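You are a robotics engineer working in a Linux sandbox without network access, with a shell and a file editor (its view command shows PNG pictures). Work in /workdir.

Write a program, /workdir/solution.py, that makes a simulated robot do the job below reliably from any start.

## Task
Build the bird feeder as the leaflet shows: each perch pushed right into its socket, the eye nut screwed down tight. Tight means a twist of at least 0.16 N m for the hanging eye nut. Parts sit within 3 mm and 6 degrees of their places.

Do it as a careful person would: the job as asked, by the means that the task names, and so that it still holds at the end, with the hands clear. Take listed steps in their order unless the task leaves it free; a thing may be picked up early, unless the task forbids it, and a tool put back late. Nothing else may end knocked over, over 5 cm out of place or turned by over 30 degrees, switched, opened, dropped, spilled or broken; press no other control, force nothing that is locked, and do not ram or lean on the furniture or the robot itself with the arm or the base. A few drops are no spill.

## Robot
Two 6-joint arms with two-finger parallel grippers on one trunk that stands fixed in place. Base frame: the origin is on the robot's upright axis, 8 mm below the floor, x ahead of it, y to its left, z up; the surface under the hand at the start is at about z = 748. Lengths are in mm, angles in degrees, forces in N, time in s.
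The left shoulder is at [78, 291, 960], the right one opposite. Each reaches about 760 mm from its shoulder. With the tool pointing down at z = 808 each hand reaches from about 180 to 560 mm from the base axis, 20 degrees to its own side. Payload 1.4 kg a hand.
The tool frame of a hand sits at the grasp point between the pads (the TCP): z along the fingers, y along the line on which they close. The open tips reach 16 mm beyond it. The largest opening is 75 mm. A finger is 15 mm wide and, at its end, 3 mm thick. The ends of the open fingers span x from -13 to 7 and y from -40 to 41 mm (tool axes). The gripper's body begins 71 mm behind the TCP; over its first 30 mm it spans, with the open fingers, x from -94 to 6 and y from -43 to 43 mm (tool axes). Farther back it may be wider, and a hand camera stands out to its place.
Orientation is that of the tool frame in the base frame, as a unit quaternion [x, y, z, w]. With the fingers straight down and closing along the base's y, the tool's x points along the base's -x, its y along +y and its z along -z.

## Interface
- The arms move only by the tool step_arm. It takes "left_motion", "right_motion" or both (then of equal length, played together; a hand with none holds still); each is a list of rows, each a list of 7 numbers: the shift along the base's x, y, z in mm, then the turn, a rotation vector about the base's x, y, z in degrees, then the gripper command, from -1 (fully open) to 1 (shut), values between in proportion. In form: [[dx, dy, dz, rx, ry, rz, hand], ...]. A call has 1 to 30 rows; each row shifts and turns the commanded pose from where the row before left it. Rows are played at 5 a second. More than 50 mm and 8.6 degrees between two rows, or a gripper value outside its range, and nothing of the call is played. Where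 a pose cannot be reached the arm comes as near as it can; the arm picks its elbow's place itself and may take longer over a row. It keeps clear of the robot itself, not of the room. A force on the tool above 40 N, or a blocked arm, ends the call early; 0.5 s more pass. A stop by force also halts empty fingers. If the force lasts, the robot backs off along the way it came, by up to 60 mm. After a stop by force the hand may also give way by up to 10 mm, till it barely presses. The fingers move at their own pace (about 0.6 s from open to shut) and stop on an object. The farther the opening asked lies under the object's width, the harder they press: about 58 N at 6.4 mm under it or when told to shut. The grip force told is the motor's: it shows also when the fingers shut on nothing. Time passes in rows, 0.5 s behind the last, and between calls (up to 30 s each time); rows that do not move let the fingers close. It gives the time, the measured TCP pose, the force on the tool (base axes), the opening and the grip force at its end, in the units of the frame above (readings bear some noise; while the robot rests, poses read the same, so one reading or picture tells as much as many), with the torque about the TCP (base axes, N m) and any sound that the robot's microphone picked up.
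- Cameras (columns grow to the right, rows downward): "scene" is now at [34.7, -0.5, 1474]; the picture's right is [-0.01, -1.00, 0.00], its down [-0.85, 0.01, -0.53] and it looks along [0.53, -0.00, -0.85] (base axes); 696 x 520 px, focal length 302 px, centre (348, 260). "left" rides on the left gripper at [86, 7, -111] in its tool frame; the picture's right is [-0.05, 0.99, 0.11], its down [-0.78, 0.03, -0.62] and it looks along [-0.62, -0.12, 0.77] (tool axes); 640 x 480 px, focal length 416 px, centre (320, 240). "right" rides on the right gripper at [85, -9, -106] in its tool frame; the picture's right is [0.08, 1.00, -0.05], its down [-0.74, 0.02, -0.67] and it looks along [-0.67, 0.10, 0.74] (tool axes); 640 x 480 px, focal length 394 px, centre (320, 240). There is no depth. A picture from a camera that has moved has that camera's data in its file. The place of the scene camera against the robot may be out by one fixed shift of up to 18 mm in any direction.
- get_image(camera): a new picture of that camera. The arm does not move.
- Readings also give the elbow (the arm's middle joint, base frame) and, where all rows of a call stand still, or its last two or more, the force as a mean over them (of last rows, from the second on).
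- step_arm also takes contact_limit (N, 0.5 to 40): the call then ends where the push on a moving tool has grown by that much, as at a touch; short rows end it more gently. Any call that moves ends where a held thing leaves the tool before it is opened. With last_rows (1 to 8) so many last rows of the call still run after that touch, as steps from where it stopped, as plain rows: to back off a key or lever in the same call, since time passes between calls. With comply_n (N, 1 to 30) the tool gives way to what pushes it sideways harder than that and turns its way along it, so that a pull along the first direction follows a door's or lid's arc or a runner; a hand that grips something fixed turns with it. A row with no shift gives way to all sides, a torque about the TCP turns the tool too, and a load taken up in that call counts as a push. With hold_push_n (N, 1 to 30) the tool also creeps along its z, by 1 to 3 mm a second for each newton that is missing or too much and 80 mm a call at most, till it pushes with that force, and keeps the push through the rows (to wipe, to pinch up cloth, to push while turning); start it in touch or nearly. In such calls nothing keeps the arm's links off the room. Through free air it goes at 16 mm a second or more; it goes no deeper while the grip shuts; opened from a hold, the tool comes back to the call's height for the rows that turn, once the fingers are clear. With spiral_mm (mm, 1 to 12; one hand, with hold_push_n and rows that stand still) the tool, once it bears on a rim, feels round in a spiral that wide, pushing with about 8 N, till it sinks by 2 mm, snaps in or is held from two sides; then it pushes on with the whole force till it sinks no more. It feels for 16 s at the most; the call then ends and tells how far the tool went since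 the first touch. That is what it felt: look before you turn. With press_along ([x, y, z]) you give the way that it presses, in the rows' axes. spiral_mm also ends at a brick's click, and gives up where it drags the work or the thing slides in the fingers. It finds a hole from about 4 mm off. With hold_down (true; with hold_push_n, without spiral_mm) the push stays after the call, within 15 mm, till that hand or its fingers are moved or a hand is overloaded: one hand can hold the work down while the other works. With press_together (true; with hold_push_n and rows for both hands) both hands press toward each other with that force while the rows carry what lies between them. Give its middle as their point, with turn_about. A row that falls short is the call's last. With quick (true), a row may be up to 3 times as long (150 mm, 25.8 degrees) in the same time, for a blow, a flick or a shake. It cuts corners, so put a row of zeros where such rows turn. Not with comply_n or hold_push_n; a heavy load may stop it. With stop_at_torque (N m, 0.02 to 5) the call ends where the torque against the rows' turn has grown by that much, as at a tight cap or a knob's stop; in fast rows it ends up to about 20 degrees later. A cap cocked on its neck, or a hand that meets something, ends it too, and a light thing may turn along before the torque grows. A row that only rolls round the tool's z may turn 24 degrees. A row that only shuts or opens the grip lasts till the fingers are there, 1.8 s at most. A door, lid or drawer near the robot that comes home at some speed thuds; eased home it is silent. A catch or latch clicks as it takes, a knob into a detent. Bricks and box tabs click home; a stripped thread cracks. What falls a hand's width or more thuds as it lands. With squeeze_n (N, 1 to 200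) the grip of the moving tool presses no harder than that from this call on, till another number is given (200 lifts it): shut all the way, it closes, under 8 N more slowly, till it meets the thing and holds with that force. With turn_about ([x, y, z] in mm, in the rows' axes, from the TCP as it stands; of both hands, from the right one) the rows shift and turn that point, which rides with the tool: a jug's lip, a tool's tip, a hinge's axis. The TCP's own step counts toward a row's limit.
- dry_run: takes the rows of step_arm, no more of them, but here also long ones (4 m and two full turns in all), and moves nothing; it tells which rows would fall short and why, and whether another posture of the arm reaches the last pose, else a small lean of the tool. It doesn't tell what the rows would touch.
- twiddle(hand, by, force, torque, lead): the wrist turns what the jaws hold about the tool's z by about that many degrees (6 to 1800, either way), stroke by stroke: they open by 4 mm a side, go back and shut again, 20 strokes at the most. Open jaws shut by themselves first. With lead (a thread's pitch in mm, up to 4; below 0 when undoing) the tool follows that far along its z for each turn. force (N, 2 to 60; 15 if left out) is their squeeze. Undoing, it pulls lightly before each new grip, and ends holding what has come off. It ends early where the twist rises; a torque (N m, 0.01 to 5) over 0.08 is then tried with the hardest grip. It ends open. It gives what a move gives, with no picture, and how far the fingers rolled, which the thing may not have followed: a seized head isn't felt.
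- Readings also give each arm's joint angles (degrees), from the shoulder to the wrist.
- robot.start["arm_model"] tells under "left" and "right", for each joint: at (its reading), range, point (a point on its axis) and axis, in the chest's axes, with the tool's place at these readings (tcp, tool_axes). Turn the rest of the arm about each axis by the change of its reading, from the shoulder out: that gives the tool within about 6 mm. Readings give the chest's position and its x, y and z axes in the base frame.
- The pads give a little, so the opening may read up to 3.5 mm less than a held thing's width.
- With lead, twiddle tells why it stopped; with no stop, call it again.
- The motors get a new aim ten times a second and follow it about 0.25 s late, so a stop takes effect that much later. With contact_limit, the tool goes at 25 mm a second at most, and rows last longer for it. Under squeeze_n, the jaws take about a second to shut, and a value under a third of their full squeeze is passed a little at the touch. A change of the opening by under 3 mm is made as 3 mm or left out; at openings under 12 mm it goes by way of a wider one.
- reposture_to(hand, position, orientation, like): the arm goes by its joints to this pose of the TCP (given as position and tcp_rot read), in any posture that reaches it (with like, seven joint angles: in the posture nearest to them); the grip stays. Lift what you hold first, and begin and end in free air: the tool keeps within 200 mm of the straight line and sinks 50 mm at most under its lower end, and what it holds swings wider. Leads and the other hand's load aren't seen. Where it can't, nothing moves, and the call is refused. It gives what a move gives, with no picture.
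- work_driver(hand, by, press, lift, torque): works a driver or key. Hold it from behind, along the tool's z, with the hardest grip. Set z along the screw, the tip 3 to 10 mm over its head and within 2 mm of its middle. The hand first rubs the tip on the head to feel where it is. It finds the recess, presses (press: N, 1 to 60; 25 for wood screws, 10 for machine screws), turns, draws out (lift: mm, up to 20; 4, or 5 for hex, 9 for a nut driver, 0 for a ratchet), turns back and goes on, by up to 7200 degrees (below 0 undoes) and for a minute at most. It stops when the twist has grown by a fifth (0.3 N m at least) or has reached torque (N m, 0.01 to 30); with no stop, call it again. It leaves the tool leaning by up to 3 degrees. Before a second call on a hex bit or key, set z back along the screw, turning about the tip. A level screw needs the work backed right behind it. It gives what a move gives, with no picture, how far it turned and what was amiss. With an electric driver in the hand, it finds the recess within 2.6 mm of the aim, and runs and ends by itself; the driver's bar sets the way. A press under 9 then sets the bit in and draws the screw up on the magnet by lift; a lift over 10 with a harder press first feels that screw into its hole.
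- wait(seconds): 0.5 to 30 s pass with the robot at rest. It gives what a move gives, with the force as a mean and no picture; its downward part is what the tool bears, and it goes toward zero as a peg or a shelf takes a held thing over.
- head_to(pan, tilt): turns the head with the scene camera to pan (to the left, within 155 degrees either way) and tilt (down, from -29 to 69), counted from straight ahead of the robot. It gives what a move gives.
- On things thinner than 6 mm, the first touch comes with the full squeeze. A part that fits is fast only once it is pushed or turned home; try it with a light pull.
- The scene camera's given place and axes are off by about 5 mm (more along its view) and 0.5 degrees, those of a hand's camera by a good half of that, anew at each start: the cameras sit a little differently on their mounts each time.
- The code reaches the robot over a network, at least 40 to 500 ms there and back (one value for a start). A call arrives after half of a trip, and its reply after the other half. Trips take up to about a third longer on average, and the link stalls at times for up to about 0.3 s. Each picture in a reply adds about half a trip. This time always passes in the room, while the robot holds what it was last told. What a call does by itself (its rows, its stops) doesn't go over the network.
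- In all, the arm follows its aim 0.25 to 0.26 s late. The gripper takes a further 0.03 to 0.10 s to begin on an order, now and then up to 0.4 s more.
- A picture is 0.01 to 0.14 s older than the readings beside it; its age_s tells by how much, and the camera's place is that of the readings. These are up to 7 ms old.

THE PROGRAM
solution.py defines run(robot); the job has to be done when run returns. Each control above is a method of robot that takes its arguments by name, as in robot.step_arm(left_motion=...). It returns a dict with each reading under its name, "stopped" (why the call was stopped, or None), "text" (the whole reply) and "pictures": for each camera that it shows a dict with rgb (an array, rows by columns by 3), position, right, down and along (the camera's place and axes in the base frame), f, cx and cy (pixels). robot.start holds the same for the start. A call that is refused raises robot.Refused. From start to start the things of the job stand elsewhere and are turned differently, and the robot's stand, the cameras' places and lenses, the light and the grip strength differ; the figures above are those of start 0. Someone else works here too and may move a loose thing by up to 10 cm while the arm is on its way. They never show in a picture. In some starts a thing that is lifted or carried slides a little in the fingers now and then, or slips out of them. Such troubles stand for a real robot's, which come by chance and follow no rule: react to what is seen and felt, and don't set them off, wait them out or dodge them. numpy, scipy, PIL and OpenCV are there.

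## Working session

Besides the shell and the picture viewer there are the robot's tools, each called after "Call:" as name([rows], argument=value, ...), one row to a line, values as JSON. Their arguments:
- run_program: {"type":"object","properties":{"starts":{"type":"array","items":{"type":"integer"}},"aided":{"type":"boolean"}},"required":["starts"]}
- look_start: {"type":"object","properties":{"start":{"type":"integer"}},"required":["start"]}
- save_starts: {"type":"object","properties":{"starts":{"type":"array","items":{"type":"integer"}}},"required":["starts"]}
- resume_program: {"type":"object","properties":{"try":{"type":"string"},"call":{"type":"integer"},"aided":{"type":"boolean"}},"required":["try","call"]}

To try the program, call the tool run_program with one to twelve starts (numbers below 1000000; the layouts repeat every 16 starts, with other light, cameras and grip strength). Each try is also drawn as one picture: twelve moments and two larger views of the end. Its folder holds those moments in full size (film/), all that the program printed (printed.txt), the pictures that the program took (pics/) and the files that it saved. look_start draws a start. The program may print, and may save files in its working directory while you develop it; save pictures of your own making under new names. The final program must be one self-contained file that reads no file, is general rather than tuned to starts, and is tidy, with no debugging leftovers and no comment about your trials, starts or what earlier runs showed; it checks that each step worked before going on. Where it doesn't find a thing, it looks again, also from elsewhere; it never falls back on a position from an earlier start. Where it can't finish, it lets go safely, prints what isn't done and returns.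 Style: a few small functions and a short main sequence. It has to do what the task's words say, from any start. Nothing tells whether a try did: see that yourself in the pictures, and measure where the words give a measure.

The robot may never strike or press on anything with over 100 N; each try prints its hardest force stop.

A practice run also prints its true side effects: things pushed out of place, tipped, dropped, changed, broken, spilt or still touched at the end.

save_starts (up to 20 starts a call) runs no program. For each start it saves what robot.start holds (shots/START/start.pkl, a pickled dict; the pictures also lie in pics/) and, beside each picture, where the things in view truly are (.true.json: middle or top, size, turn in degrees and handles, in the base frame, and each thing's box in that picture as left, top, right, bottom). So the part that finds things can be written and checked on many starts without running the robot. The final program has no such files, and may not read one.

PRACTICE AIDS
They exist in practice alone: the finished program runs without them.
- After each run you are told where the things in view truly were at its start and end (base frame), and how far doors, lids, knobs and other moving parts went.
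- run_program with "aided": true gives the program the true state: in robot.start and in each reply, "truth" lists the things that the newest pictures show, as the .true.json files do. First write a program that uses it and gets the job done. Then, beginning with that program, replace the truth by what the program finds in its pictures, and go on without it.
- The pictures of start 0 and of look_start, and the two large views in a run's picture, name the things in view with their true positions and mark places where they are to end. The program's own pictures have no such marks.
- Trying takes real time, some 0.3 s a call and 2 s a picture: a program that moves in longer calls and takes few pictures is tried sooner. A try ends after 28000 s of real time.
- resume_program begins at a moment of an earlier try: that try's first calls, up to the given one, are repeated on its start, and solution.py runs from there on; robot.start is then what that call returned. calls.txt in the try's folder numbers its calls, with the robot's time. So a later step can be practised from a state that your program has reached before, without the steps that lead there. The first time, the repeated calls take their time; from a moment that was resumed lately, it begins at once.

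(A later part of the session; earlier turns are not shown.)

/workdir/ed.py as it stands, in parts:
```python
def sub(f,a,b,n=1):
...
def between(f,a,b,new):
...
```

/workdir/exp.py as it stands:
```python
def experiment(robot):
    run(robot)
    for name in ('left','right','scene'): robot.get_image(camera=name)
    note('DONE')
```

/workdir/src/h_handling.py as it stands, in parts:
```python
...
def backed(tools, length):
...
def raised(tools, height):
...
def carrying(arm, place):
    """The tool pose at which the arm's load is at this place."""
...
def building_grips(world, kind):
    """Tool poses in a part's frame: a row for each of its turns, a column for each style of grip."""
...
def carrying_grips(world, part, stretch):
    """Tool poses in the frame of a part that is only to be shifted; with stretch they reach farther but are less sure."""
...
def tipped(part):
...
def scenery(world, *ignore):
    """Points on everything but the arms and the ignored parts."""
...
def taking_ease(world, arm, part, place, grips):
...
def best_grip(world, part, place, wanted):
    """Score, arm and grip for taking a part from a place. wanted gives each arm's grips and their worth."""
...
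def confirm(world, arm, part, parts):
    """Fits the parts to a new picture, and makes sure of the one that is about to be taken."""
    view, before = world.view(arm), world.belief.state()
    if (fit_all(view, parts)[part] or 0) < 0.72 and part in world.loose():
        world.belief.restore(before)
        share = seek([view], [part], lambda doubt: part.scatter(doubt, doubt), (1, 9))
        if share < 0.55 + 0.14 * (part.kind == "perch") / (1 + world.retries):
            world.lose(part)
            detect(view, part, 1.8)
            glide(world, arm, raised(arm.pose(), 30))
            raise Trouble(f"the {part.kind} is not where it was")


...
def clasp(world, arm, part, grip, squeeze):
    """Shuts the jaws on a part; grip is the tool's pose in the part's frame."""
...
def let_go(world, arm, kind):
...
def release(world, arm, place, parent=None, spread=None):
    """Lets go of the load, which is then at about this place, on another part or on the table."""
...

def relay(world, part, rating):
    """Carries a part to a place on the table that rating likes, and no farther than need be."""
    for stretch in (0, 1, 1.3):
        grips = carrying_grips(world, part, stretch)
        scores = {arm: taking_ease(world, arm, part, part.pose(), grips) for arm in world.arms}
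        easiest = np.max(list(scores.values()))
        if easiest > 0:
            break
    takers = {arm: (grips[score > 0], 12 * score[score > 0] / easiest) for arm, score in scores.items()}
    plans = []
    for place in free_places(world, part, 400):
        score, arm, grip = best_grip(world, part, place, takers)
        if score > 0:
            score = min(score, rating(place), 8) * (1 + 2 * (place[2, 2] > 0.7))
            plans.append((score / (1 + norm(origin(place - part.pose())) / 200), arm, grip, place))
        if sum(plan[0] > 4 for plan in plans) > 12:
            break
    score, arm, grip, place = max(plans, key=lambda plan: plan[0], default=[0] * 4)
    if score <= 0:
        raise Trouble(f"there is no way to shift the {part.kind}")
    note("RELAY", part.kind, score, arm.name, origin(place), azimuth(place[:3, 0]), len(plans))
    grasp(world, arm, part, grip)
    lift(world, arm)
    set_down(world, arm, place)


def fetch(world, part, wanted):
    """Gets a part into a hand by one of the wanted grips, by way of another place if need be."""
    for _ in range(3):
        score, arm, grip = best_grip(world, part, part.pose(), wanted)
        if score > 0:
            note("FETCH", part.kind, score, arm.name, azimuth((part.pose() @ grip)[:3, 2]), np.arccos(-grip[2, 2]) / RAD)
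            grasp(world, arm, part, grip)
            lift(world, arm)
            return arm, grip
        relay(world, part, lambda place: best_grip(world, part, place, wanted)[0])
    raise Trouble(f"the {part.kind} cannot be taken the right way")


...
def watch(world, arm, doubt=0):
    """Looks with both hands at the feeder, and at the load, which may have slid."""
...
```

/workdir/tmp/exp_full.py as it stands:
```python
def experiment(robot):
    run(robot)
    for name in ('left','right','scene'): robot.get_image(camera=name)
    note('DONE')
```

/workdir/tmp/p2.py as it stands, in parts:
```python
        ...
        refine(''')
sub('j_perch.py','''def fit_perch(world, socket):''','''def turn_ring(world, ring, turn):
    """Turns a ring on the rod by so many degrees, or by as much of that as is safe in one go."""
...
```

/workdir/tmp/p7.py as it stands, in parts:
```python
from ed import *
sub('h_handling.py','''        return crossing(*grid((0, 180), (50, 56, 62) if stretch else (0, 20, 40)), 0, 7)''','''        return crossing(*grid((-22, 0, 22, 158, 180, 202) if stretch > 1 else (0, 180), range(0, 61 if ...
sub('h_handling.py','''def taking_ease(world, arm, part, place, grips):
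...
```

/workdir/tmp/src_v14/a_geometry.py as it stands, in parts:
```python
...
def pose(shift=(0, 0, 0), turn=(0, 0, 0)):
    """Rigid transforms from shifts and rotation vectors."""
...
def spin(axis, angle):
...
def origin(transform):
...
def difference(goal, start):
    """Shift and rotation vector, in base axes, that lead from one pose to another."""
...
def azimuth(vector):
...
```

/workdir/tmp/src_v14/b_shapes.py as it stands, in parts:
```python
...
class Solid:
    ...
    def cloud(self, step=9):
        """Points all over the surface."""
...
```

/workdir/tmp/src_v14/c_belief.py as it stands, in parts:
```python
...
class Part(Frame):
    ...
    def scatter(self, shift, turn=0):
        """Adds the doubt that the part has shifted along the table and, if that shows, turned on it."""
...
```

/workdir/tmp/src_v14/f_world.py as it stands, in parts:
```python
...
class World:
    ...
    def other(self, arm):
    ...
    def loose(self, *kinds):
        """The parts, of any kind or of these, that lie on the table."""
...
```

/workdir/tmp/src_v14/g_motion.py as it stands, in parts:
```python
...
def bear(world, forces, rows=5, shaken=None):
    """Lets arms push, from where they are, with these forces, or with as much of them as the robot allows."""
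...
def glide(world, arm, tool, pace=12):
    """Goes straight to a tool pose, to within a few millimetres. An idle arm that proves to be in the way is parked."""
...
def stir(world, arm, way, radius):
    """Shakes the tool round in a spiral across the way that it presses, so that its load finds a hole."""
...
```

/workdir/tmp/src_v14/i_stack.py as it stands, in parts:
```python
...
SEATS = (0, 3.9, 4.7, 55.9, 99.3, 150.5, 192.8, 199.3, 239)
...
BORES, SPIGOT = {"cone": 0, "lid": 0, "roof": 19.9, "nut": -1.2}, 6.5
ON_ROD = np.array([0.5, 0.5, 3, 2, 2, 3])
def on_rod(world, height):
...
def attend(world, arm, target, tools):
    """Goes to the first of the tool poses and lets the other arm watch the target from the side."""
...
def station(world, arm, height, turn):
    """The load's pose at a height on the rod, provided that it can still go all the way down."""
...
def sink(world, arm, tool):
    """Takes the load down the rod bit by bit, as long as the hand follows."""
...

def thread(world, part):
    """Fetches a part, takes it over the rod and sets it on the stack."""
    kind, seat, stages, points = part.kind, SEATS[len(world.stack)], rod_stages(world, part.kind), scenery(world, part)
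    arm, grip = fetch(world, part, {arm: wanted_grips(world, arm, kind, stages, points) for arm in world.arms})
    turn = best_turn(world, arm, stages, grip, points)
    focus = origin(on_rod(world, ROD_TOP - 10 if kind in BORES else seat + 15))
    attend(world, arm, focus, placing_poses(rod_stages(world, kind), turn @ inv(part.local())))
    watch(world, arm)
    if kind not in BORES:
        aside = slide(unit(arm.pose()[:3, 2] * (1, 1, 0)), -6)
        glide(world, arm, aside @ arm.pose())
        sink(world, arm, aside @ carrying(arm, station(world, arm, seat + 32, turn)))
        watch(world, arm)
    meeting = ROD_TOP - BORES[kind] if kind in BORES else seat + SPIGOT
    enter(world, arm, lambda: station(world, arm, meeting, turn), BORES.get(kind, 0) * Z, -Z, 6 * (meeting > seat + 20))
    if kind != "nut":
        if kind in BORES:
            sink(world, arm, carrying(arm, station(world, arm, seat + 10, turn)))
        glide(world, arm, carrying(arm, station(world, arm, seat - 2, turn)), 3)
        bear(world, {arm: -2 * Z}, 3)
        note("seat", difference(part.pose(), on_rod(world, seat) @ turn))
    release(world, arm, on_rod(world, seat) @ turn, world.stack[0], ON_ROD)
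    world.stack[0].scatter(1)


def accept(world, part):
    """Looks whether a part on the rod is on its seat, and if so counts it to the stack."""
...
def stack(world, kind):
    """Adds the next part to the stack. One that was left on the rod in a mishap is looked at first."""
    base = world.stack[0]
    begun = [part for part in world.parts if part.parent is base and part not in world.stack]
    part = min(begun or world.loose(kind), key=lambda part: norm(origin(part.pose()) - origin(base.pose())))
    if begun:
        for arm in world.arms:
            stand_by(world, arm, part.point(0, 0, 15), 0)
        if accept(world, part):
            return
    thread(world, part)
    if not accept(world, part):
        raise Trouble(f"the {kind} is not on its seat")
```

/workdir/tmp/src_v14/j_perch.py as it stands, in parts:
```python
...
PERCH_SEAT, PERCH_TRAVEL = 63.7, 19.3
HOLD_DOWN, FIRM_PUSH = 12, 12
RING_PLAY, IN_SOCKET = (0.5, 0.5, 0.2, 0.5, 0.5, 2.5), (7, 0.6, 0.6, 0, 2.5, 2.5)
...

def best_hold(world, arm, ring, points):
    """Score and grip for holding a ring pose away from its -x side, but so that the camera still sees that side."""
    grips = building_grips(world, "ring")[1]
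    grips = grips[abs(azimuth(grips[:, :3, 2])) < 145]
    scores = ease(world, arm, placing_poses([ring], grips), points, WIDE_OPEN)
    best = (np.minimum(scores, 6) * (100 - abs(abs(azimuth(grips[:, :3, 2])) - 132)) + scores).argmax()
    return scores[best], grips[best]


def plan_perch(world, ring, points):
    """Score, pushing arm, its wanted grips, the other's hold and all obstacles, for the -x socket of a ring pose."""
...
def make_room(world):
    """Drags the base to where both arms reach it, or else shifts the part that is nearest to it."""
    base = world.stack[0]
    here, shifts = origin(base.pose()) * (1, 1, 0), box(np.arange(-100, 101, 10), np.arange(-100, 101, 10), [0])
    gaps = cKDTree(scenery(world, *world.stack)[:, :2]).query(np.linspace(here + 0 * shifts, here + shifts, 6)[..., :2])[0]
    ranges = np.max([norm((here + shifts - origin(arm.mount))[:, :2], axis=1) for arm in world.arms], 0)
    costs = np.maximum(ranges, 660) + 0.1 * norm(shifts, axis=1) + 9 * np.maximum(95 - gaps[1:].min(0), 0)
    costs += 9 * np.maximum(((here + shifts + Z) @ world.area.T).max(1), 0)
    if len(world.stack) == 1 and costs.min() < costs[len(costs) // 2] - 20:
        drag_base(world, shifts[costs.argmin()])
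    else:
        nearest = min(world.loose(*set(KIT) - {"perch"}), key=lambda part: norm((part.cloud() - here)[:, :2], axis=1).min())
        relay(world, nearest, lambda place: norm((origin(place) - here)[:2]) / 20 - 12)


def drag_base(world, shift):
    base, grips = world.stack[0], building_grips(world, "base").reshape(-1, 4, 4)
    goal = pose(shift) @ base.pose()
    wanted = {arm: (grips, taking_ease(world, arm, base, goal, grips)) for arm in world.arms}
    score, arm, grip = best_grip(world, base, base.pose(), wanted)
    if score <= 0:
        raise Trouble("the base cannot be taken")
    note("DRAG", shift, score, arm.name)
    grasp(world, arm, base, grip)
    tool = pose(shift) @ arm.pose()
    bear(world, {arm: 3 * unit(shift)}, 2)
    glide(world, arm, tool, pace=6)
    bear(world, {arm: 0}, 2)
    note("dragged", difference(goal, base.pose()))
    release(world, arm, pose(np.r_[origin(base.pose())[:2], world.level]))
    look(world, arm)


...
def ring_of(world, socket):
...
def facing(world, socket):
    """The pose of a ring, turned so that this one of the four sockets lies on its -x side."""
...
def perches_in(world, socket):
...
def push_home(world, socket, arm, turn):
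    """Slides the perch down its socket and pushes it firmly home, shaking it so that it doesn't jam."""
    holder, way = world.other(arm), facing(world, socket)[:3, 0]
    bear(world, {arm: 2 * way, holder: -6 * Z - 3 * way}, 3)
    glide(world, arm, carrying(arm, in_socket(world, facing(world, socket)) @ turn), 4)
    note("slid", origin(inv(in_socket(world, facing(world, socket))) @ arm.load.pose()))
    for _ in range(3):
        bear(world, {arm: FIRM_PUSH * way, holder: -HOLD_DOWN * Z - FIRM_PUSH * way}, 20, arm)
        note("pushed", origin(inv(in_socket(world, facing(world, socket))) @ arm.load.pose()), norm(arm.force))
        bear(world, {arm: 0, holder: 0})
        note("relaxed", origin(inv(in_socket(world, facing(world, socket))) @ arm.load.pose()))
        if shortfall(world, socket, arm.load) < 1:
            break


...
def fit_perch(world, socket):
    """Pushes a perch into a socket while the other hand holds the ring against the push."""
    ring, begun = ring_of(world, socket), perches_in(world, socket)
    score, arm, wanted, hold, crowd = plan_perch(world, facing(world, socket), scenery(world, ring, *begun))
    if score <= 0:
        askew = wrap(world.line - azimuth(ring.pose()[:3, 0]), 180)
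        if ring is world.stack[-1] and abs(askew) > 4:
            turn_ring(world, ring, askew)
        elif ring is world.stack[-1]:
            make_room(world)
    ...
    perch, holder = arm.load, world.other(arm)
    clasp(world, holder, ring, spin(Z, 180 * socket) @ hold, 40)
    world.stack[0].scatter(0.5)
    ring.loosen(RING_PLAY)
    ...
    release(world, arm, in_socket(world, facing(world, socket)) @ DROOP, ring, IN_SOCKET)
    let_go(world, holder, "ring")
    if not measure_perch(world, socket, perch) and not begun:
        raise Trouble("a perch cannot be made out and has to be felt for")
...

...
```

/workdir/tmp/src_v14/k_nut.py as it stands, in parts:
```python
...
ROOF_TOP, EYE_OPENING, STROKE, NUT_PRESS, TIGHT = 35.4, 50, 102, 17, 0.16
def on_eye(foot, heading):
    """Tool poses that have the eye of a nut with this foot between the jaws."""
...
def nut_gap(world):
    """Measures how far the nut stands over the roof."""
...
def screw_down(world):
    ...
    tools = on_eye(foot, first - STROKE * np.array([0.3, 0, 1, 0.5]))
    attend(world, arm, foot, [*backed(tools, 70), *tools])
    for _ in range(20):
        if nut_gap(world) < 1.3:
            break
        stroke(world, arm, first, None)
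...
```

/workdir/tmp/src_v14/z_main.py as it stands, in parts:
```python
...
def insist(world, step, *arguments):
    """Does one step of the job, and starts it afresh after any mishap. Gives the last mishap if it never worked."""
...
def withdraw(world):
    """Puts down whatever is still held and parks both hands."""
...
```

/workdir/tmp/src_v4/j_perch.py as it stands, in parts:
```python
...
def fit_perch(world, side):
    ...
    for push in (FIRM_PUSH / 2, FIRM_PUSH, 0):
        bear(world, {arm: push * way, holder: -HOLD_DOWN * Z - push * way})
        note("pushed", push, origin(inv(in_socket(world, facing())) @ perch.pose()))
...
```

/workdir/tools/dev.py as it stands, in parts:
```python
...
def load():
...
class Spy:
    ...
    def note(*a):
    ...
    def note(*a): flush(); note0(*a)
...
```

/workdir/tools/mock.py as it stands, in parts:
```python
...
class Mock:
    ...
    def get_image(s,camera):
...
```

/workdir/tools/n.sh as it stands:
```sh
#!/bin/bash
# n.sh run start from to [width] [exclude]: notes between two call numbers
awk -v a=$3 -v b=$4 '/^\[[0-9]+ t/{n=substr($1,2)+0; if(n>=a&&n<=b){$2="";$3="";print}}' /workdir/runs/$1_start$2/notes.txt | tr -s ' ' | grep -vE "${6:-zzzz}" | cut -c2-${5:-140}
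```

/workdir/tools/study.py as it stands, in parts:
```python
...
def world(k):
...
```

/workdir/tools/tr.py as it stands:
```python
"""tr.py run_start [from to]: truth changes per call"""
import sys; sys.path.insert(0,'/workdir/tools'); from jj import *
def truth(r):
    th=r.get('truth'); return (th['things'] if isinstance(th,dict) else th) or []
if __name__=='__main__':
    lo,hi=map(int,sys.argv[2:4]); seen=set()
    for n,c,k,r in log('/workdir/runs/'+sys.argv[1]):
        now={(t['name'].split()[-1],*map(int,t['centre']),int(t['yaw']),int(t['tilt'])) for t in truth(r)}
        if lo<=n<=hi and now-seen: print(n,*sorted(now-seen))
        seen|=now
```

```bash
cd /workdir && export OMP_NUM_THREADS=1 PYTHONPATH=$PYTHONPATH:/workdir:/workdir/tools; cat > tmp/e.py <<'E'
from ed import *
# the finished feeder is steadied at its nut
between('j_perch.py','def best_hold(','    grips = grips[abs(azimuth','''def best_hold(world, arm, ring, points):
    """Score and grip for holding a ring pose away from its -x side, but so that the camera still sees that side.

    Once the rings are covered, the feeder is held at its nut."""
    grips, top = building_grips(world, "ring")[1], world.stack[-1]
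    if top.kind == "nut":
        grips = raised(np.vstack(building_grips(world, "nut")[9:28]), origin(top.pose() - ring)[2])
''')
sub('j_perch.py','HOLD_DOWN, FIRM_PUSH = 12, 12','HOLD_DOWN, PUSHES = 12, {"ring": 12, "nut": 6}')
sub('j_perch.py','''    holder, way = world.other(arm), facing(world, socket)[:3, 0]
''','''    holder, way, push = world.other(arm), facing(world, socket)[:3, 0], PUSHES[world.stack[-1].kind]
''')
sub('j_perch.py','{arm: FIRM_PUSH * way, holder: -HOLD_DOWN * Z - FIRM_PUSH * way}','{arm: push * way, holder: -HOLD_DOWN * Z - push * way}')
sub('j_perch.py','''holds the ring against the push."""
    ring, begun = ring_of(world, socket), perches_in(world, socket)
    score, arm, wanted, hold, crowd = plan_perch(world, facing(world, socket), scenery(world, ring, *begun))''','''holds the top of the stack against the push."""
    ring, top, begun = ring_of(world, socket), world.stack[-1], perches_in(world, socket)
    score, arm, wanted, hold, crowd = plan_perch(world, facing(world, socket), scenery(world, ring, top, *begun))''')
sub('j_perch.py','if ring is world.stack[-1] and abs(askew) > 4:','if ring is top and abs(askew) > 4:')
sub('j_perch.py','elif ring is world.stack[-1]:','elif ring is top:')
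sub('j_perch.py','clasp(world, holder, ring, spin(Z, 180 * socket) @ hold, 40)','clasp(world, holder, top, inv(top.pose()) @ facing(world, socket) @ hold, 40)')
sub('j_perch.py','    let_go(world, holder, "ring")\n    if not measure','    let_go(world, holder, top.kind)\n    if not measure')
# straight first approach to the eye
sub('k_nut.py','''    attend(world, arm, foot, [*backed(tools, 70), *tools])
''','''    attend(world, arm, foot, [*backed(tools, 70), *tools])
    nut_gap(world)
    glide(world, arm, on_eye(origin(world.stack[-1].pose()), first - 0.3 * STROKE), 8)
''')
E
python tmp/e.py; python - <<'E'
from refit import *
for f in sorted(glob.glob('tmp/ends/*.pkl')):
    w=pickle.load(open(f,'rb')); out=[]
    for s in range(4):
        ring,begun=S.ring_of(w,s),S.perches_in(w,s); pts=S.scenery(w,ring,w.stack[-1],*begun)
        sc,arm,wanted,hold,crowd=S.plan_perch(w,S.facing(w,s),pts)
        tk=S.best_grip(w,begun[0],begun[0].pose(),wanted)[0] if sc>0 else 0
        holds=[S.best_hold(w,a,S.facing(w,s),pts)[0] for a in w.arms]
        out.append('%4.1f/%4.1f h%3.0f,%3.0f'%(sc,tk,*np.clip(holds,-9,99)))
    print(f[-7:-4],' | '.join(out))
E
```

```text
148  2.2/ 1.3 h -9, 13 |  1.6/ 0.0 h 12, 13 |  9.9/12.1 h -9, 13 | 12.4/14.9 h 13, 13
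150  2.7/ 0.0 h 13, 12 |  1.5/ 1.4 h 13, 13 | 12.6/15.1 h 13, 12 | 11.9/11.4 h  7, 13
152  3.4/ 2.8 h 13, 12 |  0.7/ 1.0 h 13, 13 | 12.5/15.0 h 13, 12 | 12.4/14.9 h 13, 13
155  2.0/ 0.9 h 13, 12 |  3.0/ 1.5 h 13, 13 | 12.6/15.1 h 13,  6 | 12.7/15.2 h 13, 13
156  0.0/ 0.0 h 13, 13 |  2.8/ 1.8 h 13, -9 | 12.6/15.1 h 13, -9 | 11.2/13.4 h 13, 13
157  2.7/ 1.8 h 13, 12 |  1.3/ 0.0 h  8, 13 | 12.5/15.0 h 13, 12 | 11.6/13.9 h  9, 13
158  2.4/ 2.6 h 13, -9 |  1.3/ 1.3 h 13, 13 | 12.8/15.4 h 13, -9 |  9.2/11.2 h 12, 13
160  1.4/ 0.0 h 13, 12 |  2.7/ 1.5 h 12, 13 | 12.5/14.9 h 13, 12 | 12.4/14.9 h 12, 13
163  2.3/ 1.1 h 12, 13 |  2.7/ 2.1 h 13, 12 | 12.5/14.9 h 12, 13 | 12.6/15.0 h 13, 12
162  2.4/ 1.6 h 13, -9 |  1.5/ 1.9 h 13, 13 | 12.8/15.4 h 13, -9 |  8.6/ 8.3 h 13, 13
164  2.1/ 1.4 h -9, 13 |  2.2/ 1.6 h 13, 13 | 10.8/13.1 h -9, 13 | 12.4/14.9 h 12, 13
166  3.2/ 2.6 h 13, 12 |  1.3/ 0.0 h  8, 13 | 12.6/15.4 h 13, 12 | 11.9/12.5 h  9, 13
167  1.2/ 0.0 h 13, 13 |  1.8/ 1.7 h 12, 13 |  9.1/10.9 h 13, 12 | 12.6/15.1 h  7, 13
168  2.2/ 1.2 h 13, 13 |  2.5/ 2.3 h 12, 13 | 12.4/14.3 h 13, 13 | 12.5/15.0 h 12, 13
169  2.5/ 2.3 h 12, 13 |  2.1/ 1.8 h 13, 12 | 12.5/15.0 h 12, 13 | 12.8/15.3 h 13, 12
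170  0.0/ 0.0 h 13, 12 |  2.2/ 0.0 h  7, 13 | 12.7/15.2 h 13, 13 |  9.4/11.5 h 12, 13
172  2.2/ 0.5 h 13, 12 |  2.5/ 2.1 h 13, 13 | 12.0/12.0 h 13, 10 | 12.5/14.9 h 13, 13
173  1.2/ 0.0 h 13, 12 |  2.0/ 1.8 h 13, 13 | 12.4/14.9 h 13, 12 | 11.5/13.8 h  6, 13
174  2.7/ 0.0 h 13, -9 |  1.6/ 1.0 h 13, 13 | 12.8/15.4 h 13, -9 | 12.1/14.5 h 13, 13
175  2.7/ 3.1 h 13, 13 |  1.4/ 0.0 h 13, 13 | 12.4/14.8 h  7, 13 | 12.6/15.1 h 13, 13
```

```bash
cd /workdir && export OMP_NUM_THREADS=1 PYTHONPATH=$PYTHONPATH:/workdir:/workdir/tools; diff -rq tmp/src_v14 src; cat > tmp/e.py <<'E'
from ed import *
between('h_handling.py','def relay(','    plans = []\n    for place in free_places','''def carriers(world, part):
    """Each arm's grips for shifting a part, with their worth; nothing if the part is hemmed in or out of reach."""
    for stretch in (0, 1, 1.3):
        grips = carrying_grips(world, part, stretch)
        scores = {arm: taking_ease(world, arm, part, part.pose(), grips) for arm in world.arms}
        easiest = np.max(list(scores.values()))
        if easiest > 0:
            return {arm: (grips[score > 0], 12 * score[score > 0] / easiest) for arm, score in scores.items()}
    return {}


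def relay(world, part, rating):
    """Carries a part to a place on the table that rating likes, and no farther than need be."""
''')
sub('h_handling.py','    plans = []\n    for place in free_places','    takers, plans = carriers(world, part), []\n    for place in free_places')
sub('h_handling.py','''def fetch(world, part, wanted):''','''def clear_round(world, part, radius):
    """Shifts the nearest neighbour of a part that can be taken to beyond this radius."""
    here = origin(part.pose())
    neighbours = [other for other in world.loose(*set(KIT) - {"perch"}) if other is not part]
    for other in sorted(neighbours, key=lambda other: norm((other.cloud() - here)[:, :2], axis=1).min()):
        if carriers(world, other):
            return relay(world, other, lambda place: (norm((origin(place) - here)[:2]) - radius) / 20)


def fetch(world, part, wanted):''')
sub('h_handling.py','''        relay(world, part, lambda place: best_grip(world, part, place, wanted)[0])
''','''        if carriers(world, part):
            relay(world, part, lambda place: best_grip(world, part, place, wanted)[0])
        elif cKDTree(scenery(world, part)).query(part.cloud())[0].min() < 30:
            clear_round(world, part, 130)
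''')
between('j_perch.py','        nearest = min(world.loose(','\n\ndef drag_base','        clear_round(world, base, 240)\n')
sub('i_stack.py','key=lambda part: norm(origin(part.pose()) - origin(base.pose())))','key=lambda part: (tipped(part), norm(origin(part.pose() - base.pose()))))')
E
grep -q "def carriers" src/h_handling.py || python tmp/e.py; grep -n -A22 "^def clear_round" src/h_handling.py; grep -n -B3 -A4 "clear_round" src/j_perch.py
```

```text
Files tmp/src_v14/j_perch.py and src/j_perch.py differ
Files tmp/src_v14/k_nut.py and src/k_nut.py differ
289:def clear_round(world, part, radius):
290-    """Shifts the nearest neighbour of a part that can be taken to beyond this radius."""
291-    here = origin(part.pose())
292-    neighbours = [other for other in world.loose(*set(KIT) - {"perch"}) if other is not part]
293-    for other in sorted(neighbours, key=lambda other: norm((other.cloud() - here)[:, :2], axis=1).min()):
294-        if carriers(world, other):
295-            return relay(world, other, lambda place: (norm((origin(place) - here)[:2]) - radius) / 20)
296-
297-
298-def fetch(world, part, wanted):
299-    """Gets a part into a hand by one of the wanted grips, by way of another place if need be."""
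300-    for _ in range(3):
301-        score, arm, grip = best_grip(world, part, part.pose(), wanted)
302-        if score > 0:
303-            note("FETCH", part.kind, score, arm.name, azimuth((part.pose() @ grip)[:3, 2]), np.arccos(-grip[2, 2]) / RAD)
304-            grasp(world, arm, part, grip)
305-            lift(world, arm)
306-            return arm, grip
307-        if carriers(world, part):
308-            relay(world, part, lambda place: best_grip(world, part, place, wanted)[0])
309-        elif cKDTree(scenery(world, part)).query(part.cloud())[0].min() < 30:
310-            clear_round(world, part, 130)
311-    raise Trouble(f"the {part.kind} cannot be taken the right way")
75-    if len(world.stack) == 1 and costs.min() < costs[len(costs) // 2] - 20:
76-        drag_base(world, shifts[costs.argmin()])
77-    else:
78:        clear_round(world, base, 240)
79-
80-
81-def drag_base(world, shift):
82-    base, grips = world.stack[0], building_grips(world, "base").reshape(-1, 4, 4)
```

```bash
cd /workdir && export OMP_NUM_THREADS=1 PYTHONPATH=$PYTHONPATH:/workdir:/workdir/tools; cat > tmp/e.py <<'E'
from ed import *
between('h_handling.py','def clear_round(','def fetch(','''def clear_round(world, part, radius):
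    """Shifts the nearest neighbour of a part that can be taken to beyond this radius."""
    here = origin(part.pose())
    gaps = {other: norm((other.cloud() - here)[:, :2], axis=1).min() for other in world.loose(*set(KIT) - {"perch"})}
    for other in sorted(gaps, key=gaps.get):
        if other is not part and gaps[other] < radius - 20 and carriers(world, other):
            return relay(world, other, lambda place: (norm((origin(place) - here)[:2]) - radius) / 20)


''')
sub('h_handling.py','        elif cKDTree(scenery(world, part)).query(part.cloud())[0].min() < 30:\n','        else:\n')
sub('h_handling.py','''another place if need be."""
    for _ in range(3):''','''another place if need be."""
    for _ in range(4):''')
E
python tmp/e.py; cat > tmp/exp_resume.py <<'E'
def experiment(robot):
    import pickle,zlib,json
    d,n,first,last=json.load(open('/workdir/tmp/resume.json'))
    with open(f'/workdir/runs/{d}/views.pkl','rb') as f:
        while 1:
            k,name,z=pickle.load(f)
            if k==n: break
    world=pickle.loads(zlib.decompress(z)); world.robot=robot; robot.n=n
    names=[s[0] for s in STEPS]
    for name,step,*a in STEPS[names.index(first):names.index(last)+1]:
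        note('STEP',name); m=insist(world,step,*a)
        if m: print('gave up',name,m); break
    withdraw(world); robot.get_image(camera='scene'); note('DONE')
E
cp tmp/exp_resume.py exp.py; echo '["049_start174",732,"checking perch 4","checking perch 4"]' > tmp/resume.json; tools/mall.sh 15 9
```

```text
15:  R:0 [732 t0 w0] STEP checking perch 4 AssertionError
9:  R:0 [732 t0 w0] STEP checking perch 4 AssertionError
```

Call:
resume_program(try="049_start174", call=732, aided=true)

```text
start 174: the program ran to its end; ended at 1745 s after 43 calls; force stops 0; side effects: none; picture: runs/050_start174/film.png
truly, at the start (base frame, mm): feeder base middle [490.0, 263.0, 867.0], turned -67.0 degrees; seed cone middle [475.0, -114.0, 762.0], turned 105.0 degrees; port ring middle [292.0, 247.0, 773.0], turned -77.0 degrees; wooden perch middle [314.0, -20.0, 761.0], turned -71.0 degrees; wooden perch middle [348.0, -8.0, 761.0], turned -71.0 degrees; seed tube middle [370.0, 437.0, 769.0], turned 140.0 degrees; port ring middle [461.0, 500.0, 773.0], turned -22.0 degrees; wooden perch middle [382.0, 3.0, 761.0], turned -71.0 degrees; wooden perch middle [415.0, 15.0, 761.0], turned -70.0 degrees; seed tube middle [297.0, 604.0, 769.0], turned -28.0 degrees; tube lid middle [262.0, 469.0, 756.0], turned 97.0 degrees; rain roof middle [556.0, 93.0, 762.0], turned 3.0 degrees; hanging eye nut middle [583.0, -87.0, 752.0], turned 167.0 degrees; perch rest middle [365.0, -3.0, 752.0], turned -71.0 degrees
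truly, at the end (base frame, mm): feeder base middle [494.0, 260.0, 867.0], turned -65.0 degrees; port ring middle [494.0, 261.0, 778.0], turned -80.0 degrees; wooden perch middle [485.0, 323.0, 857.0], turned -83.0 degrees; wooden perch middle [483.0, 323.0, 764.0], turned -80.0 degrees; seed tube middle [493.0, 260.0, 825.0], turned 98.0 degrees; port ring middle [493.0, 260.0, 872.0], turned -83.0 degrees; wooden perch middle [500.0, 197.0, 857.0], turned -84.0 degrees; wooden perch middle [505.0, 198.0, 764.0], turned -79.0 degrees; seed tube middle [493.0, 260.0, 918.0], turned -60.0 degrees; tube lid middle [493.0, 260.0, 948.0], turned -98.0 degrees; rain roof middle [493.0, 259.0, 960.0], turned -14.0 degrees; hanging eye nut middle [494.0, 260.0, 1000.0], turned -102.0 degrees
```

```bash
cd /workdir && tools/n.sh 050 174 732 780 150 | grep -v "look\|seek\|settle"; cat > exp.py <<'E'
def experiment(robot):
    import pickle,zlib,json
    with open('/workdir/runs/049_start171/views.pkl','rb') as f:
        while 1:
            k,name,z=pickle.load(f)
            if k==152: break
    world=pickle.loads(zlib.decompress(z)); world.robot=robot; robot.n=k
    def step(world):
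        part=max(world.loose('ring'),key=tipped); thread(world,part); note(accept(world,part))
    print(insist(world,step))
    withdraw(world); robot.get_image(camera='scene'); note('DONE')
E
```

```text
732 STEP checking perch 4
732 stand by -10.0 240 5 0.72
734 PERCHED 9.62 98.02 0.86
734 stand by 40.0 390 20 0.4
736 PERCHED 5.33 98.09 0.96
736 PERCH 3 11.82 left
740 poised 0.9
742 grip perch 6.4 [-0.56 -0.12 0.01 -0.24 0.26 0.03]
746 poised 0.6
749 grip nut 21.8 [-0.25 -0.25 -1.16 0.02 0.25 -0.05]
751 slip [-4.71 -2.14 -1.33] 0.57 0.41
751 watch [-5.15 1.74 -0.59 0.03 -0.55 -1.48]
754 slid [-3.15 1.59 -0.03]
756 pushed [-2.42 1.22 -0.47] 6.0
757 relaxed [-2.96 1.82 -0.38]
759 pushed [-2.43 1.17 -0.58] 6.0
760 relaxed [-3.48 1.66 0.01]
762 pushed [-2.5 1.35 -0.37] 6.0
763 relaxed [-2.75 1.64 -0.25]
769 stand by -10.0 240 20 0.79
771 PERCHED -0.43 97.3 0.87
775 DONE
```

Call:
resume_program(try="049_start171", call=152, aided=true)

```text
start 171: the program ran to its end; ended at 749 s after 129 calls; force stops 0; side effects: none; picture: runs/051_start171/film.png
truly, at the start (base frame, mm): feeder base middle [592.0, 35.0, 853.0], turned -116.0 degrees; seed cone middle [345.0, -221.0, 748.0], turned 104.0 degrees; port ring middle [468.0, 162.0, 759.0], turned -27.0 degrees; wooden perch middle [366.0, -126.0, 747.0], turned 101.0 degrees; wooden perch middle [400.0, -120.0, 747.0], turned 101.0 degrees; seed tube middle [401.0, 297.0, 755.0], turned -80.0 degrees; port ring middle [509.0, 245.0, 759.0], turned -24.0 degrees; wooden perch middle [434.0, -113.0, 747.0], turned 101.0 degrees; wooden perch middle [468.0, -106.0, 747.0], turned -79.0 degrees; seed tube middle [439.0, 425.0, 755.0], turned -137.0 degrees; tube lid middle [682.0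, 179.0, 743.0], turned -58.0 degrees; rain roof middle [605.0, -208.0, 749.0], turned -137.0 degrees; hanging eye nut middle [439.0, -309.0, 739.0], turned -7.0 degrees; perch rest middle [417.0, -116.0, 739.0], turned -79.0 degrees
truly, at the end (base frame, mm): feeder base middle [595.0, 34.0, 853.0], turned -116.0 degrees; port ring middle [595.0, 35.0, 764.0], turned -71.0 degrees; wooden perch middle [366.0, -126.0, 747.0], turned 101.0 degrees; wooden perch middle [400.0, -120.0, 747.0], turned 101.0 degrees; seed tube middle [401.0, 297.0, 755.0], turned -80.0 degrees; port ring middle [398.0, -10.0, 759.0], turned -31.0 degrees; wooden perch middle [434.0, -113.0, 747.0], turned 101.0 degrees; wooden perch middle [468.0, -106.0, 747.0], turned -79.0 degrees; seed tube middle [439.0, 425.0, 755.0], turned -137.0 degrees; tube lid middle [682.0, 179.0, 743.0], turned -58.0 degrees; rain roof middle [605.0, -208.0, 749.0], turned -137.0 degrees; hanging eye nut middle [439.0, -309.0, 739.0], turned -7.0 degrees
None
```

```bash
cd /workdir && cp tmp/exp_full.py exp.py; export OMP_NUM_THREADS=1 PYTHONPATH=$PYTHONPATH:/workdir:/workdir/tools; tools/n.sh 049 162 488 509 150 | grep -v "seek\|settle"; python tools/tr.py 049_start162 495 509 | cut -c1-160; grep "PLACED" runs/049*/notes.txt | grep "lid\|roof" | cut -c15-18,40-120; tools/n.sh 049 175 30 46 150 | grep -v seek; python tools/tr.py 049_start175 30 46 | cut -c1-100
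```

```text
491 look490 left base:.98/2 tube:.89/3
491 look491 right base:.87/6 ring:.56/1 tube:.89/11
491 look490 left lid:.85/1
491 look491 right lid:.92/11
491 watch [-0.75 -0.3 -0.5 0.08 0.12 0.16]
491 line up [-1.67 1.59 -6.08]
494 look493 left base:.94/12 tube:.91/5
494 look494 right base:.87/3 ring:.55/1 tube:.91/5
494 look493 left lid:.85/1
494 look494 right lid:.93/3
494 watch [-0.87 -0.37 -0.45 0.04 0.1 0.22]
494 line up [-0.63 -0.17 -5.09]
495 thrust 1.66
496 pressed 3.19
498 entered 10.16 [ -0.88 0.89 -10.16]
500 look499 left base:.81/0 ring:.29/1! tube:.86/2
500 look500 right base:.78/5 ring:.55/1 tube:.92/6
500 look499 left lid:.86/1
500 look500 right lid:.84/11
500 watch [-0.81 -0.33 -0.54 -0.02 0.05 0.23]
501 proof 12.29
502 sink [-0.82 -0.82 -1.47]
504 seat [ 0.67 -0.02 4.93 0.12 -0.48 0.04]
509 look508 left base:.53/1 ring:.57/18 tube:.77/6 base:.54/2 ring:.59/1 tube:.58/17 base:.57/2 ring:.63/0! tube:.87/1
509 look509 right base:.77/4 ring:.52/8 tube:.95/0 base:.77/2 ring:.56/2 tube:.95/1 base:.76/1 ring:.55/1 tube:.96/2
509 look508 left lid:.94/8
509 look509 right lid:.91/1
509 PLACED lid [ 0.42 -0.39 4.73] 4.09 -118.89
509 TROUBLE the lid is not on its seat
495 ('lid', 492, 114, 993, -41, 0)
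496 ('lid', 491, 115, 992, -41, 0)
497 ('lid', 491, 115, 985, -41, 1)
501 ('lid', 491, 115, 983, -41, 0)
502 ('lid', 492, 114, 955, -41, 0)
503 ('lid', 492, 114, 949, -41, 0)
504 ('lid', 492, 113, 949, -41, 1)
505 ('lid', 492, 114, 949, -42, 1)
506 ('lid', 491, 114, 948, -42, 4)
162/w2188] PLACED lid [ 0.42 -0.39  4.73] 4.09 -118.89
162/w2232] PLACED lid [ 0.36 -0.63  4.75] 4.23 -115.63
162/w2343] PLACED lid [-0.23 -0.58  4.73] 3.5 179.66
162/w2391] PLACED lid [-0.19 -0.7   4.72] 3.61 179.74
162/w2561] PLACED lid [-1.03  1.07 -0.7 ] 0.25 110.17
162/w2729] PLACED roof [-0.83  0.76 -1.84] 0.19 -50.17
164/w1916] PLACED lid [ 0.3  -0.39 -0.97] 0.33 -149.83
164/w2016] PLACED roof [ 0.52 -0.41 -1.55] 0.07 -120.19
166/1872] PLACED lid [-0.39  0.43 -0.9 ] 0.59 -81.18
166/w2033] PLACED roof [ 0.17  0.98 -1.94] 0.23 -119.98
167/w2403] PLACED lid [-0.58  0.93 -1.22] 0.46 -59.77
167/w2555] PLACED roof [1.52 0.44 5.63] 1.44 -92.35
167/w2597] PLACED roof [-1.5   0.24 -1.92] 0.39 -98.2
168/w2027] PLACED lid [ 0.52  0.04 -1.2 ] 0.38 -89.81
168/w2228] PLACED roof [ 0.19  0.72 -1.95] 0.06 -71.11
169/w1950] PLACED lid [-0.54  0.7  -1.04] 0.31 -50.23
169/w2058] PLACED roof [-0.27  0.83 -1.76] 0.17 -91.01
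170/w2299] PLACED lid [ 0.2   0.54 -0.85] 0.55 -40.21
170/w2436] PLACED roof [ 2.08  0.32 -1.69] 0.07 -78.76
172/w1997] PLACED lid [ 0.17  0.72 -1.07] 0.66 -20.69
172/w2231] PLACED roof [-0.15  0.37 -1.89] 0.07 -0.34
173/w2046] PLACED lid [ 0.53 -0.75 -1.28] 0.26 50.25
173/w2245] PLACED roof [ 0.61 -0.25 -1.72] 0.28 -131.42
174/w2040] PLACED lid [-0.29 -0.91  4.21] 3.99 150.48
174/w2085] PLACED lid [-0.54 -0.78  4.27] 4.08 153.12
174/w2209] PLACED lid [ 0.45 -0.18 -1.02] 0.44 69.91
174/w2379] PLACED roof [ 1.    0.22 -1.68] 0.24 -139.5
175/w2456] PLACED lid [ 0.1  -0.68 -1.52] 0.49 120.33
175/w2594] PLACED roof [ 0.03 -0.66 -2.01] 0.06 -170.51
30 look6 scene base:.75/2 roof:.96/1 ring:.89/0 ring:.88/0 cone:.90/0 tube:.84/0 tube:.87/0 perch:.96/0 perch:.98/2 perch:.93/1 perch:.88/0 nut:.84/0
30 look8 scene base:.82/1 roof:.96/7 ring:.87/1 cone:.90/0 tube:.86/1 tube:.88/0 perch:1.00/1 perch:.98/1 perch:.99/1 perch:.96/8 nut:.85/1
30 look10 left base:.94/1 roof:.89/10 perch:.83/1 perch:.91/1 perch:.83/1 perch:.88/4 nut:.84/6
30 look12 left base:.84/9 roof:.88/1 tube:.87/6 perch:.82/2 perch:.88/4 perch:.91/10 perch:.96/1 nut:.88/0
30 look14 left base:.84/5 perch:.93/8 nut:.82/1
30 look16 left base:.83/3 ring:.84/5 ring:.84/1 tube:.81/9 perch:.85/2 perch:.92/1 perch:.91/0 nut:.76/1
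30 look18 left base:.85/0 ring:.79/0 ring:.87/0 lid:.94/0 tube:.84/3
30 look21 right base:.84/1 roof:1.00/1 tube:.86/1 perch:.99/1 perch:.96/2 perch:.75/2 nut:.79/4
30 look23 right base:.88/6 roof:.93/1 ring:.88/1 ring:.85/0 cone:.85/1 tube:.78/2 perch:.93/6 perch:.81/5 perch:.96/2 perch:.91/3 nut:.81/0
30 look25 right
30 look27 right roof:.92/2
30 look29 right
30 CHECKPOINT finding_the_parts call 30
30 STEP mapping the table
30 ROOM 7.5 1.05 745.69
30 CHECKPOINT mapping_the_table call 30
30 STEP making room round the base
30 LINE 0 [0 0 0 0 0 0 0 0 0 0 0 0 0 0 0 0 0 0]
30 DRAG [-40. -80. 0.] 15.1 left
33 look32 left base:.34/1! roof:.90/1 tube:.93/2 perch:.91/2 perch:.79/0 perch:.73/6 perch:.88/1 nut:.86/17
33 settle [-1.14 -4.72 -0.89 0.12 0.25 -0.74]
34 settle [ 3.42 -2.94 4.06 0.07 -0.83 -0.4 ]
35 settle [ 1.31 -2.32 -0.21 -0.07 -0.27 -0.2 ]
36 look36 left base:.26/30!
36 poised 0.77
37 settle [ 1. -2.77 0.19 0.22 -0.08 -0.48]
38 settle [ 0.42 -1.78 -1.51 -0.19 0.01 -0.13]
39 grip base 5.9 [-3.61 -2.62 -2.94 -0.34 0.81 -0.31]
43 dragged [ 7.22 7.81 2.35 1.72 -3. 1.29]
31 ('base', 565, 322, 875, 103, 0)
33 ('base', 575, 301, 875, 101, 0)
34 ('base', 576, 300, 875, 101, 0)
35 ('base', 577, 299, 875, 101, 0)
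37 ('base', 585, 283, 875, 100, 0)
38 ('base', 586, 281, 875, 100, 0)
39 ('base', 578, 279, 875, 100, 0)
41 ('base', 575, 273, 875, 99, 0)
42 ('base', 531, 192, 875, 120, 0)
43 ('base', 530, 192, 875, 121, 0)
```

```bash
cd /workdir && export OMP_NUM_THREADS=1 PYTHONPATH=$PYTHONPATH:/workdir:/workdir/tools; grep -c "PLACED lid" runs/0[34]*/notes.txt | grep -v ":0" | wc -l; grep -E "TROUBLE the (lid|roof|tube|ring|cone) is not on its seat" runs/0[34]*/notes.txt | cut -c6-17,28-100; python tools/tr.py 049_start162 425 600 | grep -E "tube|ring|base" | sed -E "s/\('perch'[^)]*\)//g" | cut -c1-220; tools/n.sh 049 162 440 600 100 | grep -E "STEP|seat|grip|TROUBLE|PLACED"; python tools/ov.py 049_start162 508 509 -s 0.8 -c 2 -raw
```

```text
77
039_start55/[514 t1094 w1519] TROUBLE the roof is not on its seat
039_start63/[119 t273 w301] TROUBLE the cone is not on its seat
047_start154:[454 t1075 w2192] TROUBLE the lid is not on its seat
049_start162:[509 t1160 w2188] TROUBLE the lid is not on its seat
049_start162:[554 t1268 w2343] TROUBLE the lid is not on its seat
049_start167:[624 t1400 w2555] TROUBLE the roof is not on its seat
049_start174:[472 t1043 w2040] TROUBLE the lid is not on its seat
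426  ('tube', 490, 113, 819, -110, 0)
445 ('tube', 564, -261, 764, -146, 0)
446 ('tube', 564, -262, 808, -146, 0)
448 ('tube', 488, 112, 1038, -145, 0)
452 ('tube', 482, 107, 1036, -145, 0)
453 ('tube', 485, 111, 1008, -144, 1)
454 ('tube', 487, 111, 978, -144, 1)
455 ('tube', 486, 110, 948, -144, 1)
456 ('tube', 486, 110, 947, -144, 1)
458 ('tube', 493, 113, 926, -145, 0)
459 ('tube', 492, 114, 926, -145, 0)
460 ('tube', 490, 114, 924, -145, 0)
463 ('tube', 490, 114, 918, -145, 0)
464     ('ring', 487, 112, 866, 70, 1) ('ring', 490, 114, 773, -109, 1) ('tube', 487, 111, 914, -145, 1) ('tube', 489, 113, 820, -110, 1)
465   ('ring', 488, 112, 866, 70, 1) ('tube', 488, 112, 914, -145, 1)
468   ('ring', 489, 113, 866, 70, 0) ('tube', 490, 112, 913, -145, 0)
469  ('tube', 489, 112, 912, -145, 0)
530 ('tube', 489, 113, 912, -145, 0)
575 ('lid', 491, 114, 942, -106, 0)  ('tube', 490, 113, 912, -144, 0)
576 ('lid', 491, 113, 942, -104, 0)  ('tube', 491, 113, 912, -144, 0)
600 ('lid', 491, 115, 943, -171, 1) ('tube', 491, 114, 913, -145, 1)
445 grip tube 56.2 [-0.47 0.38 0.41 0.25 0.25 0.13]
469 seat [-1.54 -1.17 -1.71 -0.07 0.4 -0.11]
474 PLACED tube [-0.36 2.35 -1.27] 2.04 -62.18
474 STEP lid
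481 grip lid 16.7 [ 0.38 -0.01 0.57 0. -0.11 -0.1 ]
504 seat [ 0.67 -0.02 4.93 0.12 -0.48 0.04]
509 PLACED lid [ 0.42 -0.39 4.73] 4.09 -118.89
509 TROUBLE the lid is not on its seat
524 PLACED lid [ 0.36 -0.63 4.75] 4.23 -115.63
531 grip lid 16.7 [ 1.35 -0.22 -0.4 -0.04 -0.15 -0.03]
549 seat [ 0.18 -0.84 5.22 -0.63 0.1 -0.08]
554 PLACED lid [-0.23 -0.58 4.73] 3.5 179.66
554 TROUBLE the lid is not on its seat
569 PLACED lid [-0.19 -0.7 4.72] 3.61 179.74
576 grip lid 16.0 [ 0.99 0.48 1.72 -0.23 -0.19 -0.06]
```

View /workdir/tmp/m.png

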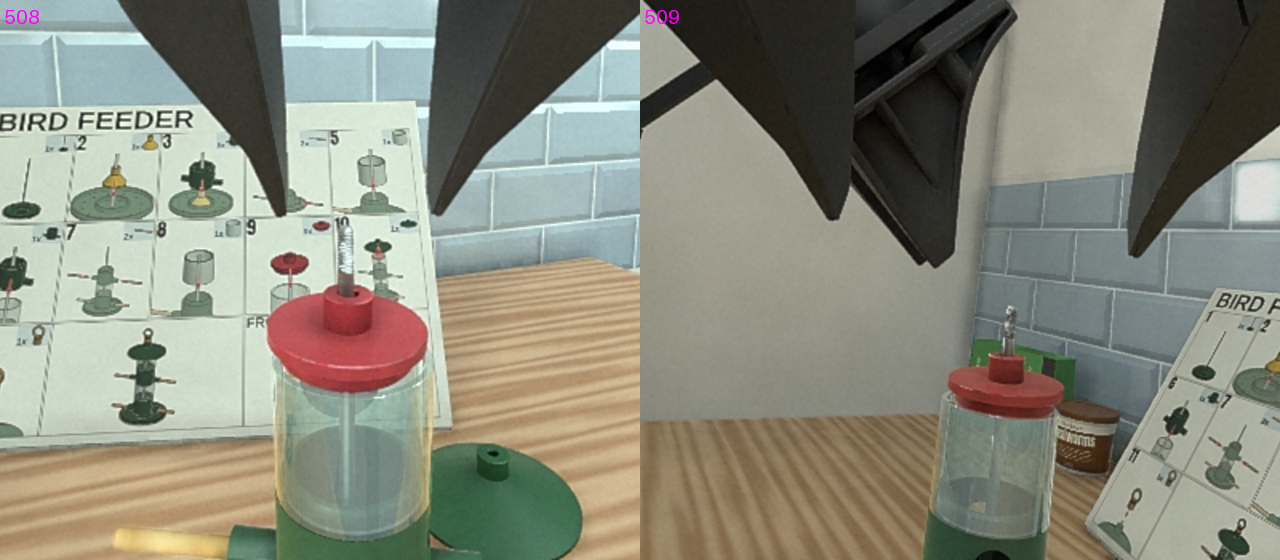

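```bash
cd /workdir && export OMP_NUM_THREADS=1 PYTHONPATH=$PYTHONPATH:/workdir:/workdir/tools; cat > tmp/e.py <<'E'
from ed import *
sub('h_handling.py','< 0.72 and part in world.loose():','< 0.72 and part.parent is world.table:')
between('i_stack.py','''    if kind != "nut":
        if kind in BORES:''','    release(world, arm, on_rod','''    if kind != "nut":
        bed(world, arm, seat, turn)
''')
sub('i_stack.py','def thread(world, part):','''def bed(world, arm, seat, turn):
    """Takes the load down to its seat, and rubs it in if it stays on the rim."""
    if arm.load.kind in BORES:
        sink(world, arm, carrying(arm, station(world, arm, seat + 10, turn)))
    glide(world, arm, carrying(arm, station(world, arm, seat - 2, turn)), 3)
    bear(world, {arm: -2 * Z}, 3)
    for radius in (2, 4):
        note("seat", difference(arm.load.pose(), on_rod(world, seat) @ turn))
        if origin(arm.load.pose() - on_rod(world, seat))[2] > 3:
            stir(world, arm, -Z, radius)


def thread(world, part):''')
E
grep -q "^def bed" src/i_stack.py || python tmp/e.py; grep -h " seat " runs/04[5789]*/notes.txt | tr -d '[]' | awk '{print $7}' | sort -n | tail -14 | tr '\n' ' '; cat > exp.py <<'E'
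def experiment(robot):
    import pickle,zlib,json
    d,n=json.load(open('/workdir/tmp/resume.json'))
    with open(f'/workdir/runs/{d}/views.pkl','rb') as f:
        while 1:
            k,name,z=pickle.load(f)
            if k==n: break
    world=pickle.loads(zlib.decompress(z)); world.robot=robot; robot.n=k
    arm=[a for a in world.arms if a.load][0]; part=arm.load; seat=SEATS[len(world.stack)]
    watch(world,arm)
    turn=spin(Z,azimuth((inv(on_rod(world,0))@part.pose())[:3,0]))
    bed(world,arm,seat,turn); note("seat", difference(arm.load.pose(), on_rod(world, seat) @ turn))
    release(world, arm, on_rod(world, seat) @ turn, world.stack[0], ON_ROD); world.stack[0].scatter(1)
    print(accept(world,part))
E
echo '["049_start162",500]' > tmp/resume.json; tools/n.sh 049 174 455 472 100 | grep -v "seek\|settle"
```

```text
1.11 1.2 1.46 1.5 1.82 3.85 4.67 4.83 4.93 5.22 5.34 5.53 6.05 9.66 457 look456 left base:1.00/9 tube:.78/12
457 look457 right base:.84/6 ring:.49/1! tube:.83/8
457 look456 left lid:.78/0
457 look457 right lid:.94/7
457 watch [ 1.07 0.79 -0.37 0.08 -0.04 -0.18]
457 line up [-0.4 -1.12 -4.58]
458 thrust 0.99
459 pressed 1.88
461 entered 8.49 [-0.64 0.51 -8.49]
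463 look462 left base:.92/2 tube:.79/2
463 look463 right base:.76/0 ring:.50/2 tube:.81/4
463 look462 left lid:.77/0
463 look463 right lid:.90/5
463 watch [ 1.03 0.91 -0.41 0.29 -0.17 -0.18]
464 proof 11.75
465 sink [-0.48 0.43 -1.25]
467 seat [ 0.9 -0.76 4.83 -0.37 -0.44 -0.17]
472 look471 left base:.60/1 ring:.47/3! tube:.84/0 base:.63/13 ring:.47/3! tube:.69/1 base:.68/0 ri
472 look472 right base:.62/1 ring:.56/1 tube:.84/1 base:.71/1 ring:.53/3 tube:.87/12 base:.50/3 rin
472 look471 left lid:.84/6
472 look472 right lid:.88/4
472 PLACED lid [-0.29 -0.91 4.21] 3.99 150.48
472 TROUBLE the lid is not on its seat
```

Call:
resume_program(try="049_start162", call=500, aided=true)

```text
start 162: the program ran to its end; ended at 1168 s after 11 calls; force stops 0; side effects: none; picture: runs/052_start162/film.png
truly, at the start (base frame, mm): feeder base middle [492.0, 113.0, 861.0], turned 3.0 degrees; seed cone middle [430.0, 407.0, 757.0], turned -165.0 degrees; port ring middle [544.0, 505.0, 768.0], turned 66.0 degrees; wooden perch middle [431.0, -48.0, 755.0], turned 104.0 degrees; wooden perch middle [465.0, -30.0, 755.0], turned 99.0 degrees; seed tube middle [367.0, 202.0, 764.0], turned -98.0 degrees; port ring middle [575.0, 369.0, 768.0], turned -57.0 degrees; wooden perch middle [498.0, -12.0, 754.0], turned 88.0 degrees; wooden perch middle [537.0, -19.0, 755.0], turned 99.0 degrees; seed tube middle [563.0, -261.0, 764.0], turned -146.0 degrees; tube lid middle [471.0, 269.0, 751.0], turned 9.0 degrees; rain roof middle [638.0, -26.0, 757.0], turned -87.0 degrees; hanging eye nut middle [574.0, -158.0, 747.0], turned -18.0 degrees; perch rest middle [483.0, -28.0, 747.0], turned -81.0 degrees
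truly, at the end (base frame, mm): feeder base middle [491.0, 114.0, 861.0], turned 3.0 degrees; port ring middle [489.0, 113.0, 866.0], turned 69.0 degrees; wooden perch middle [511.0, 173.0, 759.0], turned 70.0 degrees; wooden perch middle [467.0, 54.0, 852.0], turned 69.0 degrees; seed tube middle [490.0, 114.0, 819.0], turned -110.0 degrees; port ring middle [490.0, 114.0, 773.0], turned -109.0 degrees; wooden perch middle [469.0, 52.0, 758.0], turned 71.0 degrees; wooden perch middle [512.0, 172.0, 852.0], turned -112.0 degrees; seed tube middle [490.0, 114.0, 912.0], turned -145.0 degrees; tube lid middle [490.0, 114.0, 942.0], turned -42.0 degrees; rain roof middle [638.0, -26.0, 757.0], turned -87.0 degrees; hanging eye nut middle [574.0, -158.0, 747.0], turned -18.0 degrees; perch rest middle [484.0, -28.0, 747.0], turned -83.0 degrees; leaflet middle [844.0, 174.0, 878.0], turned -97.0 degrees
True
```

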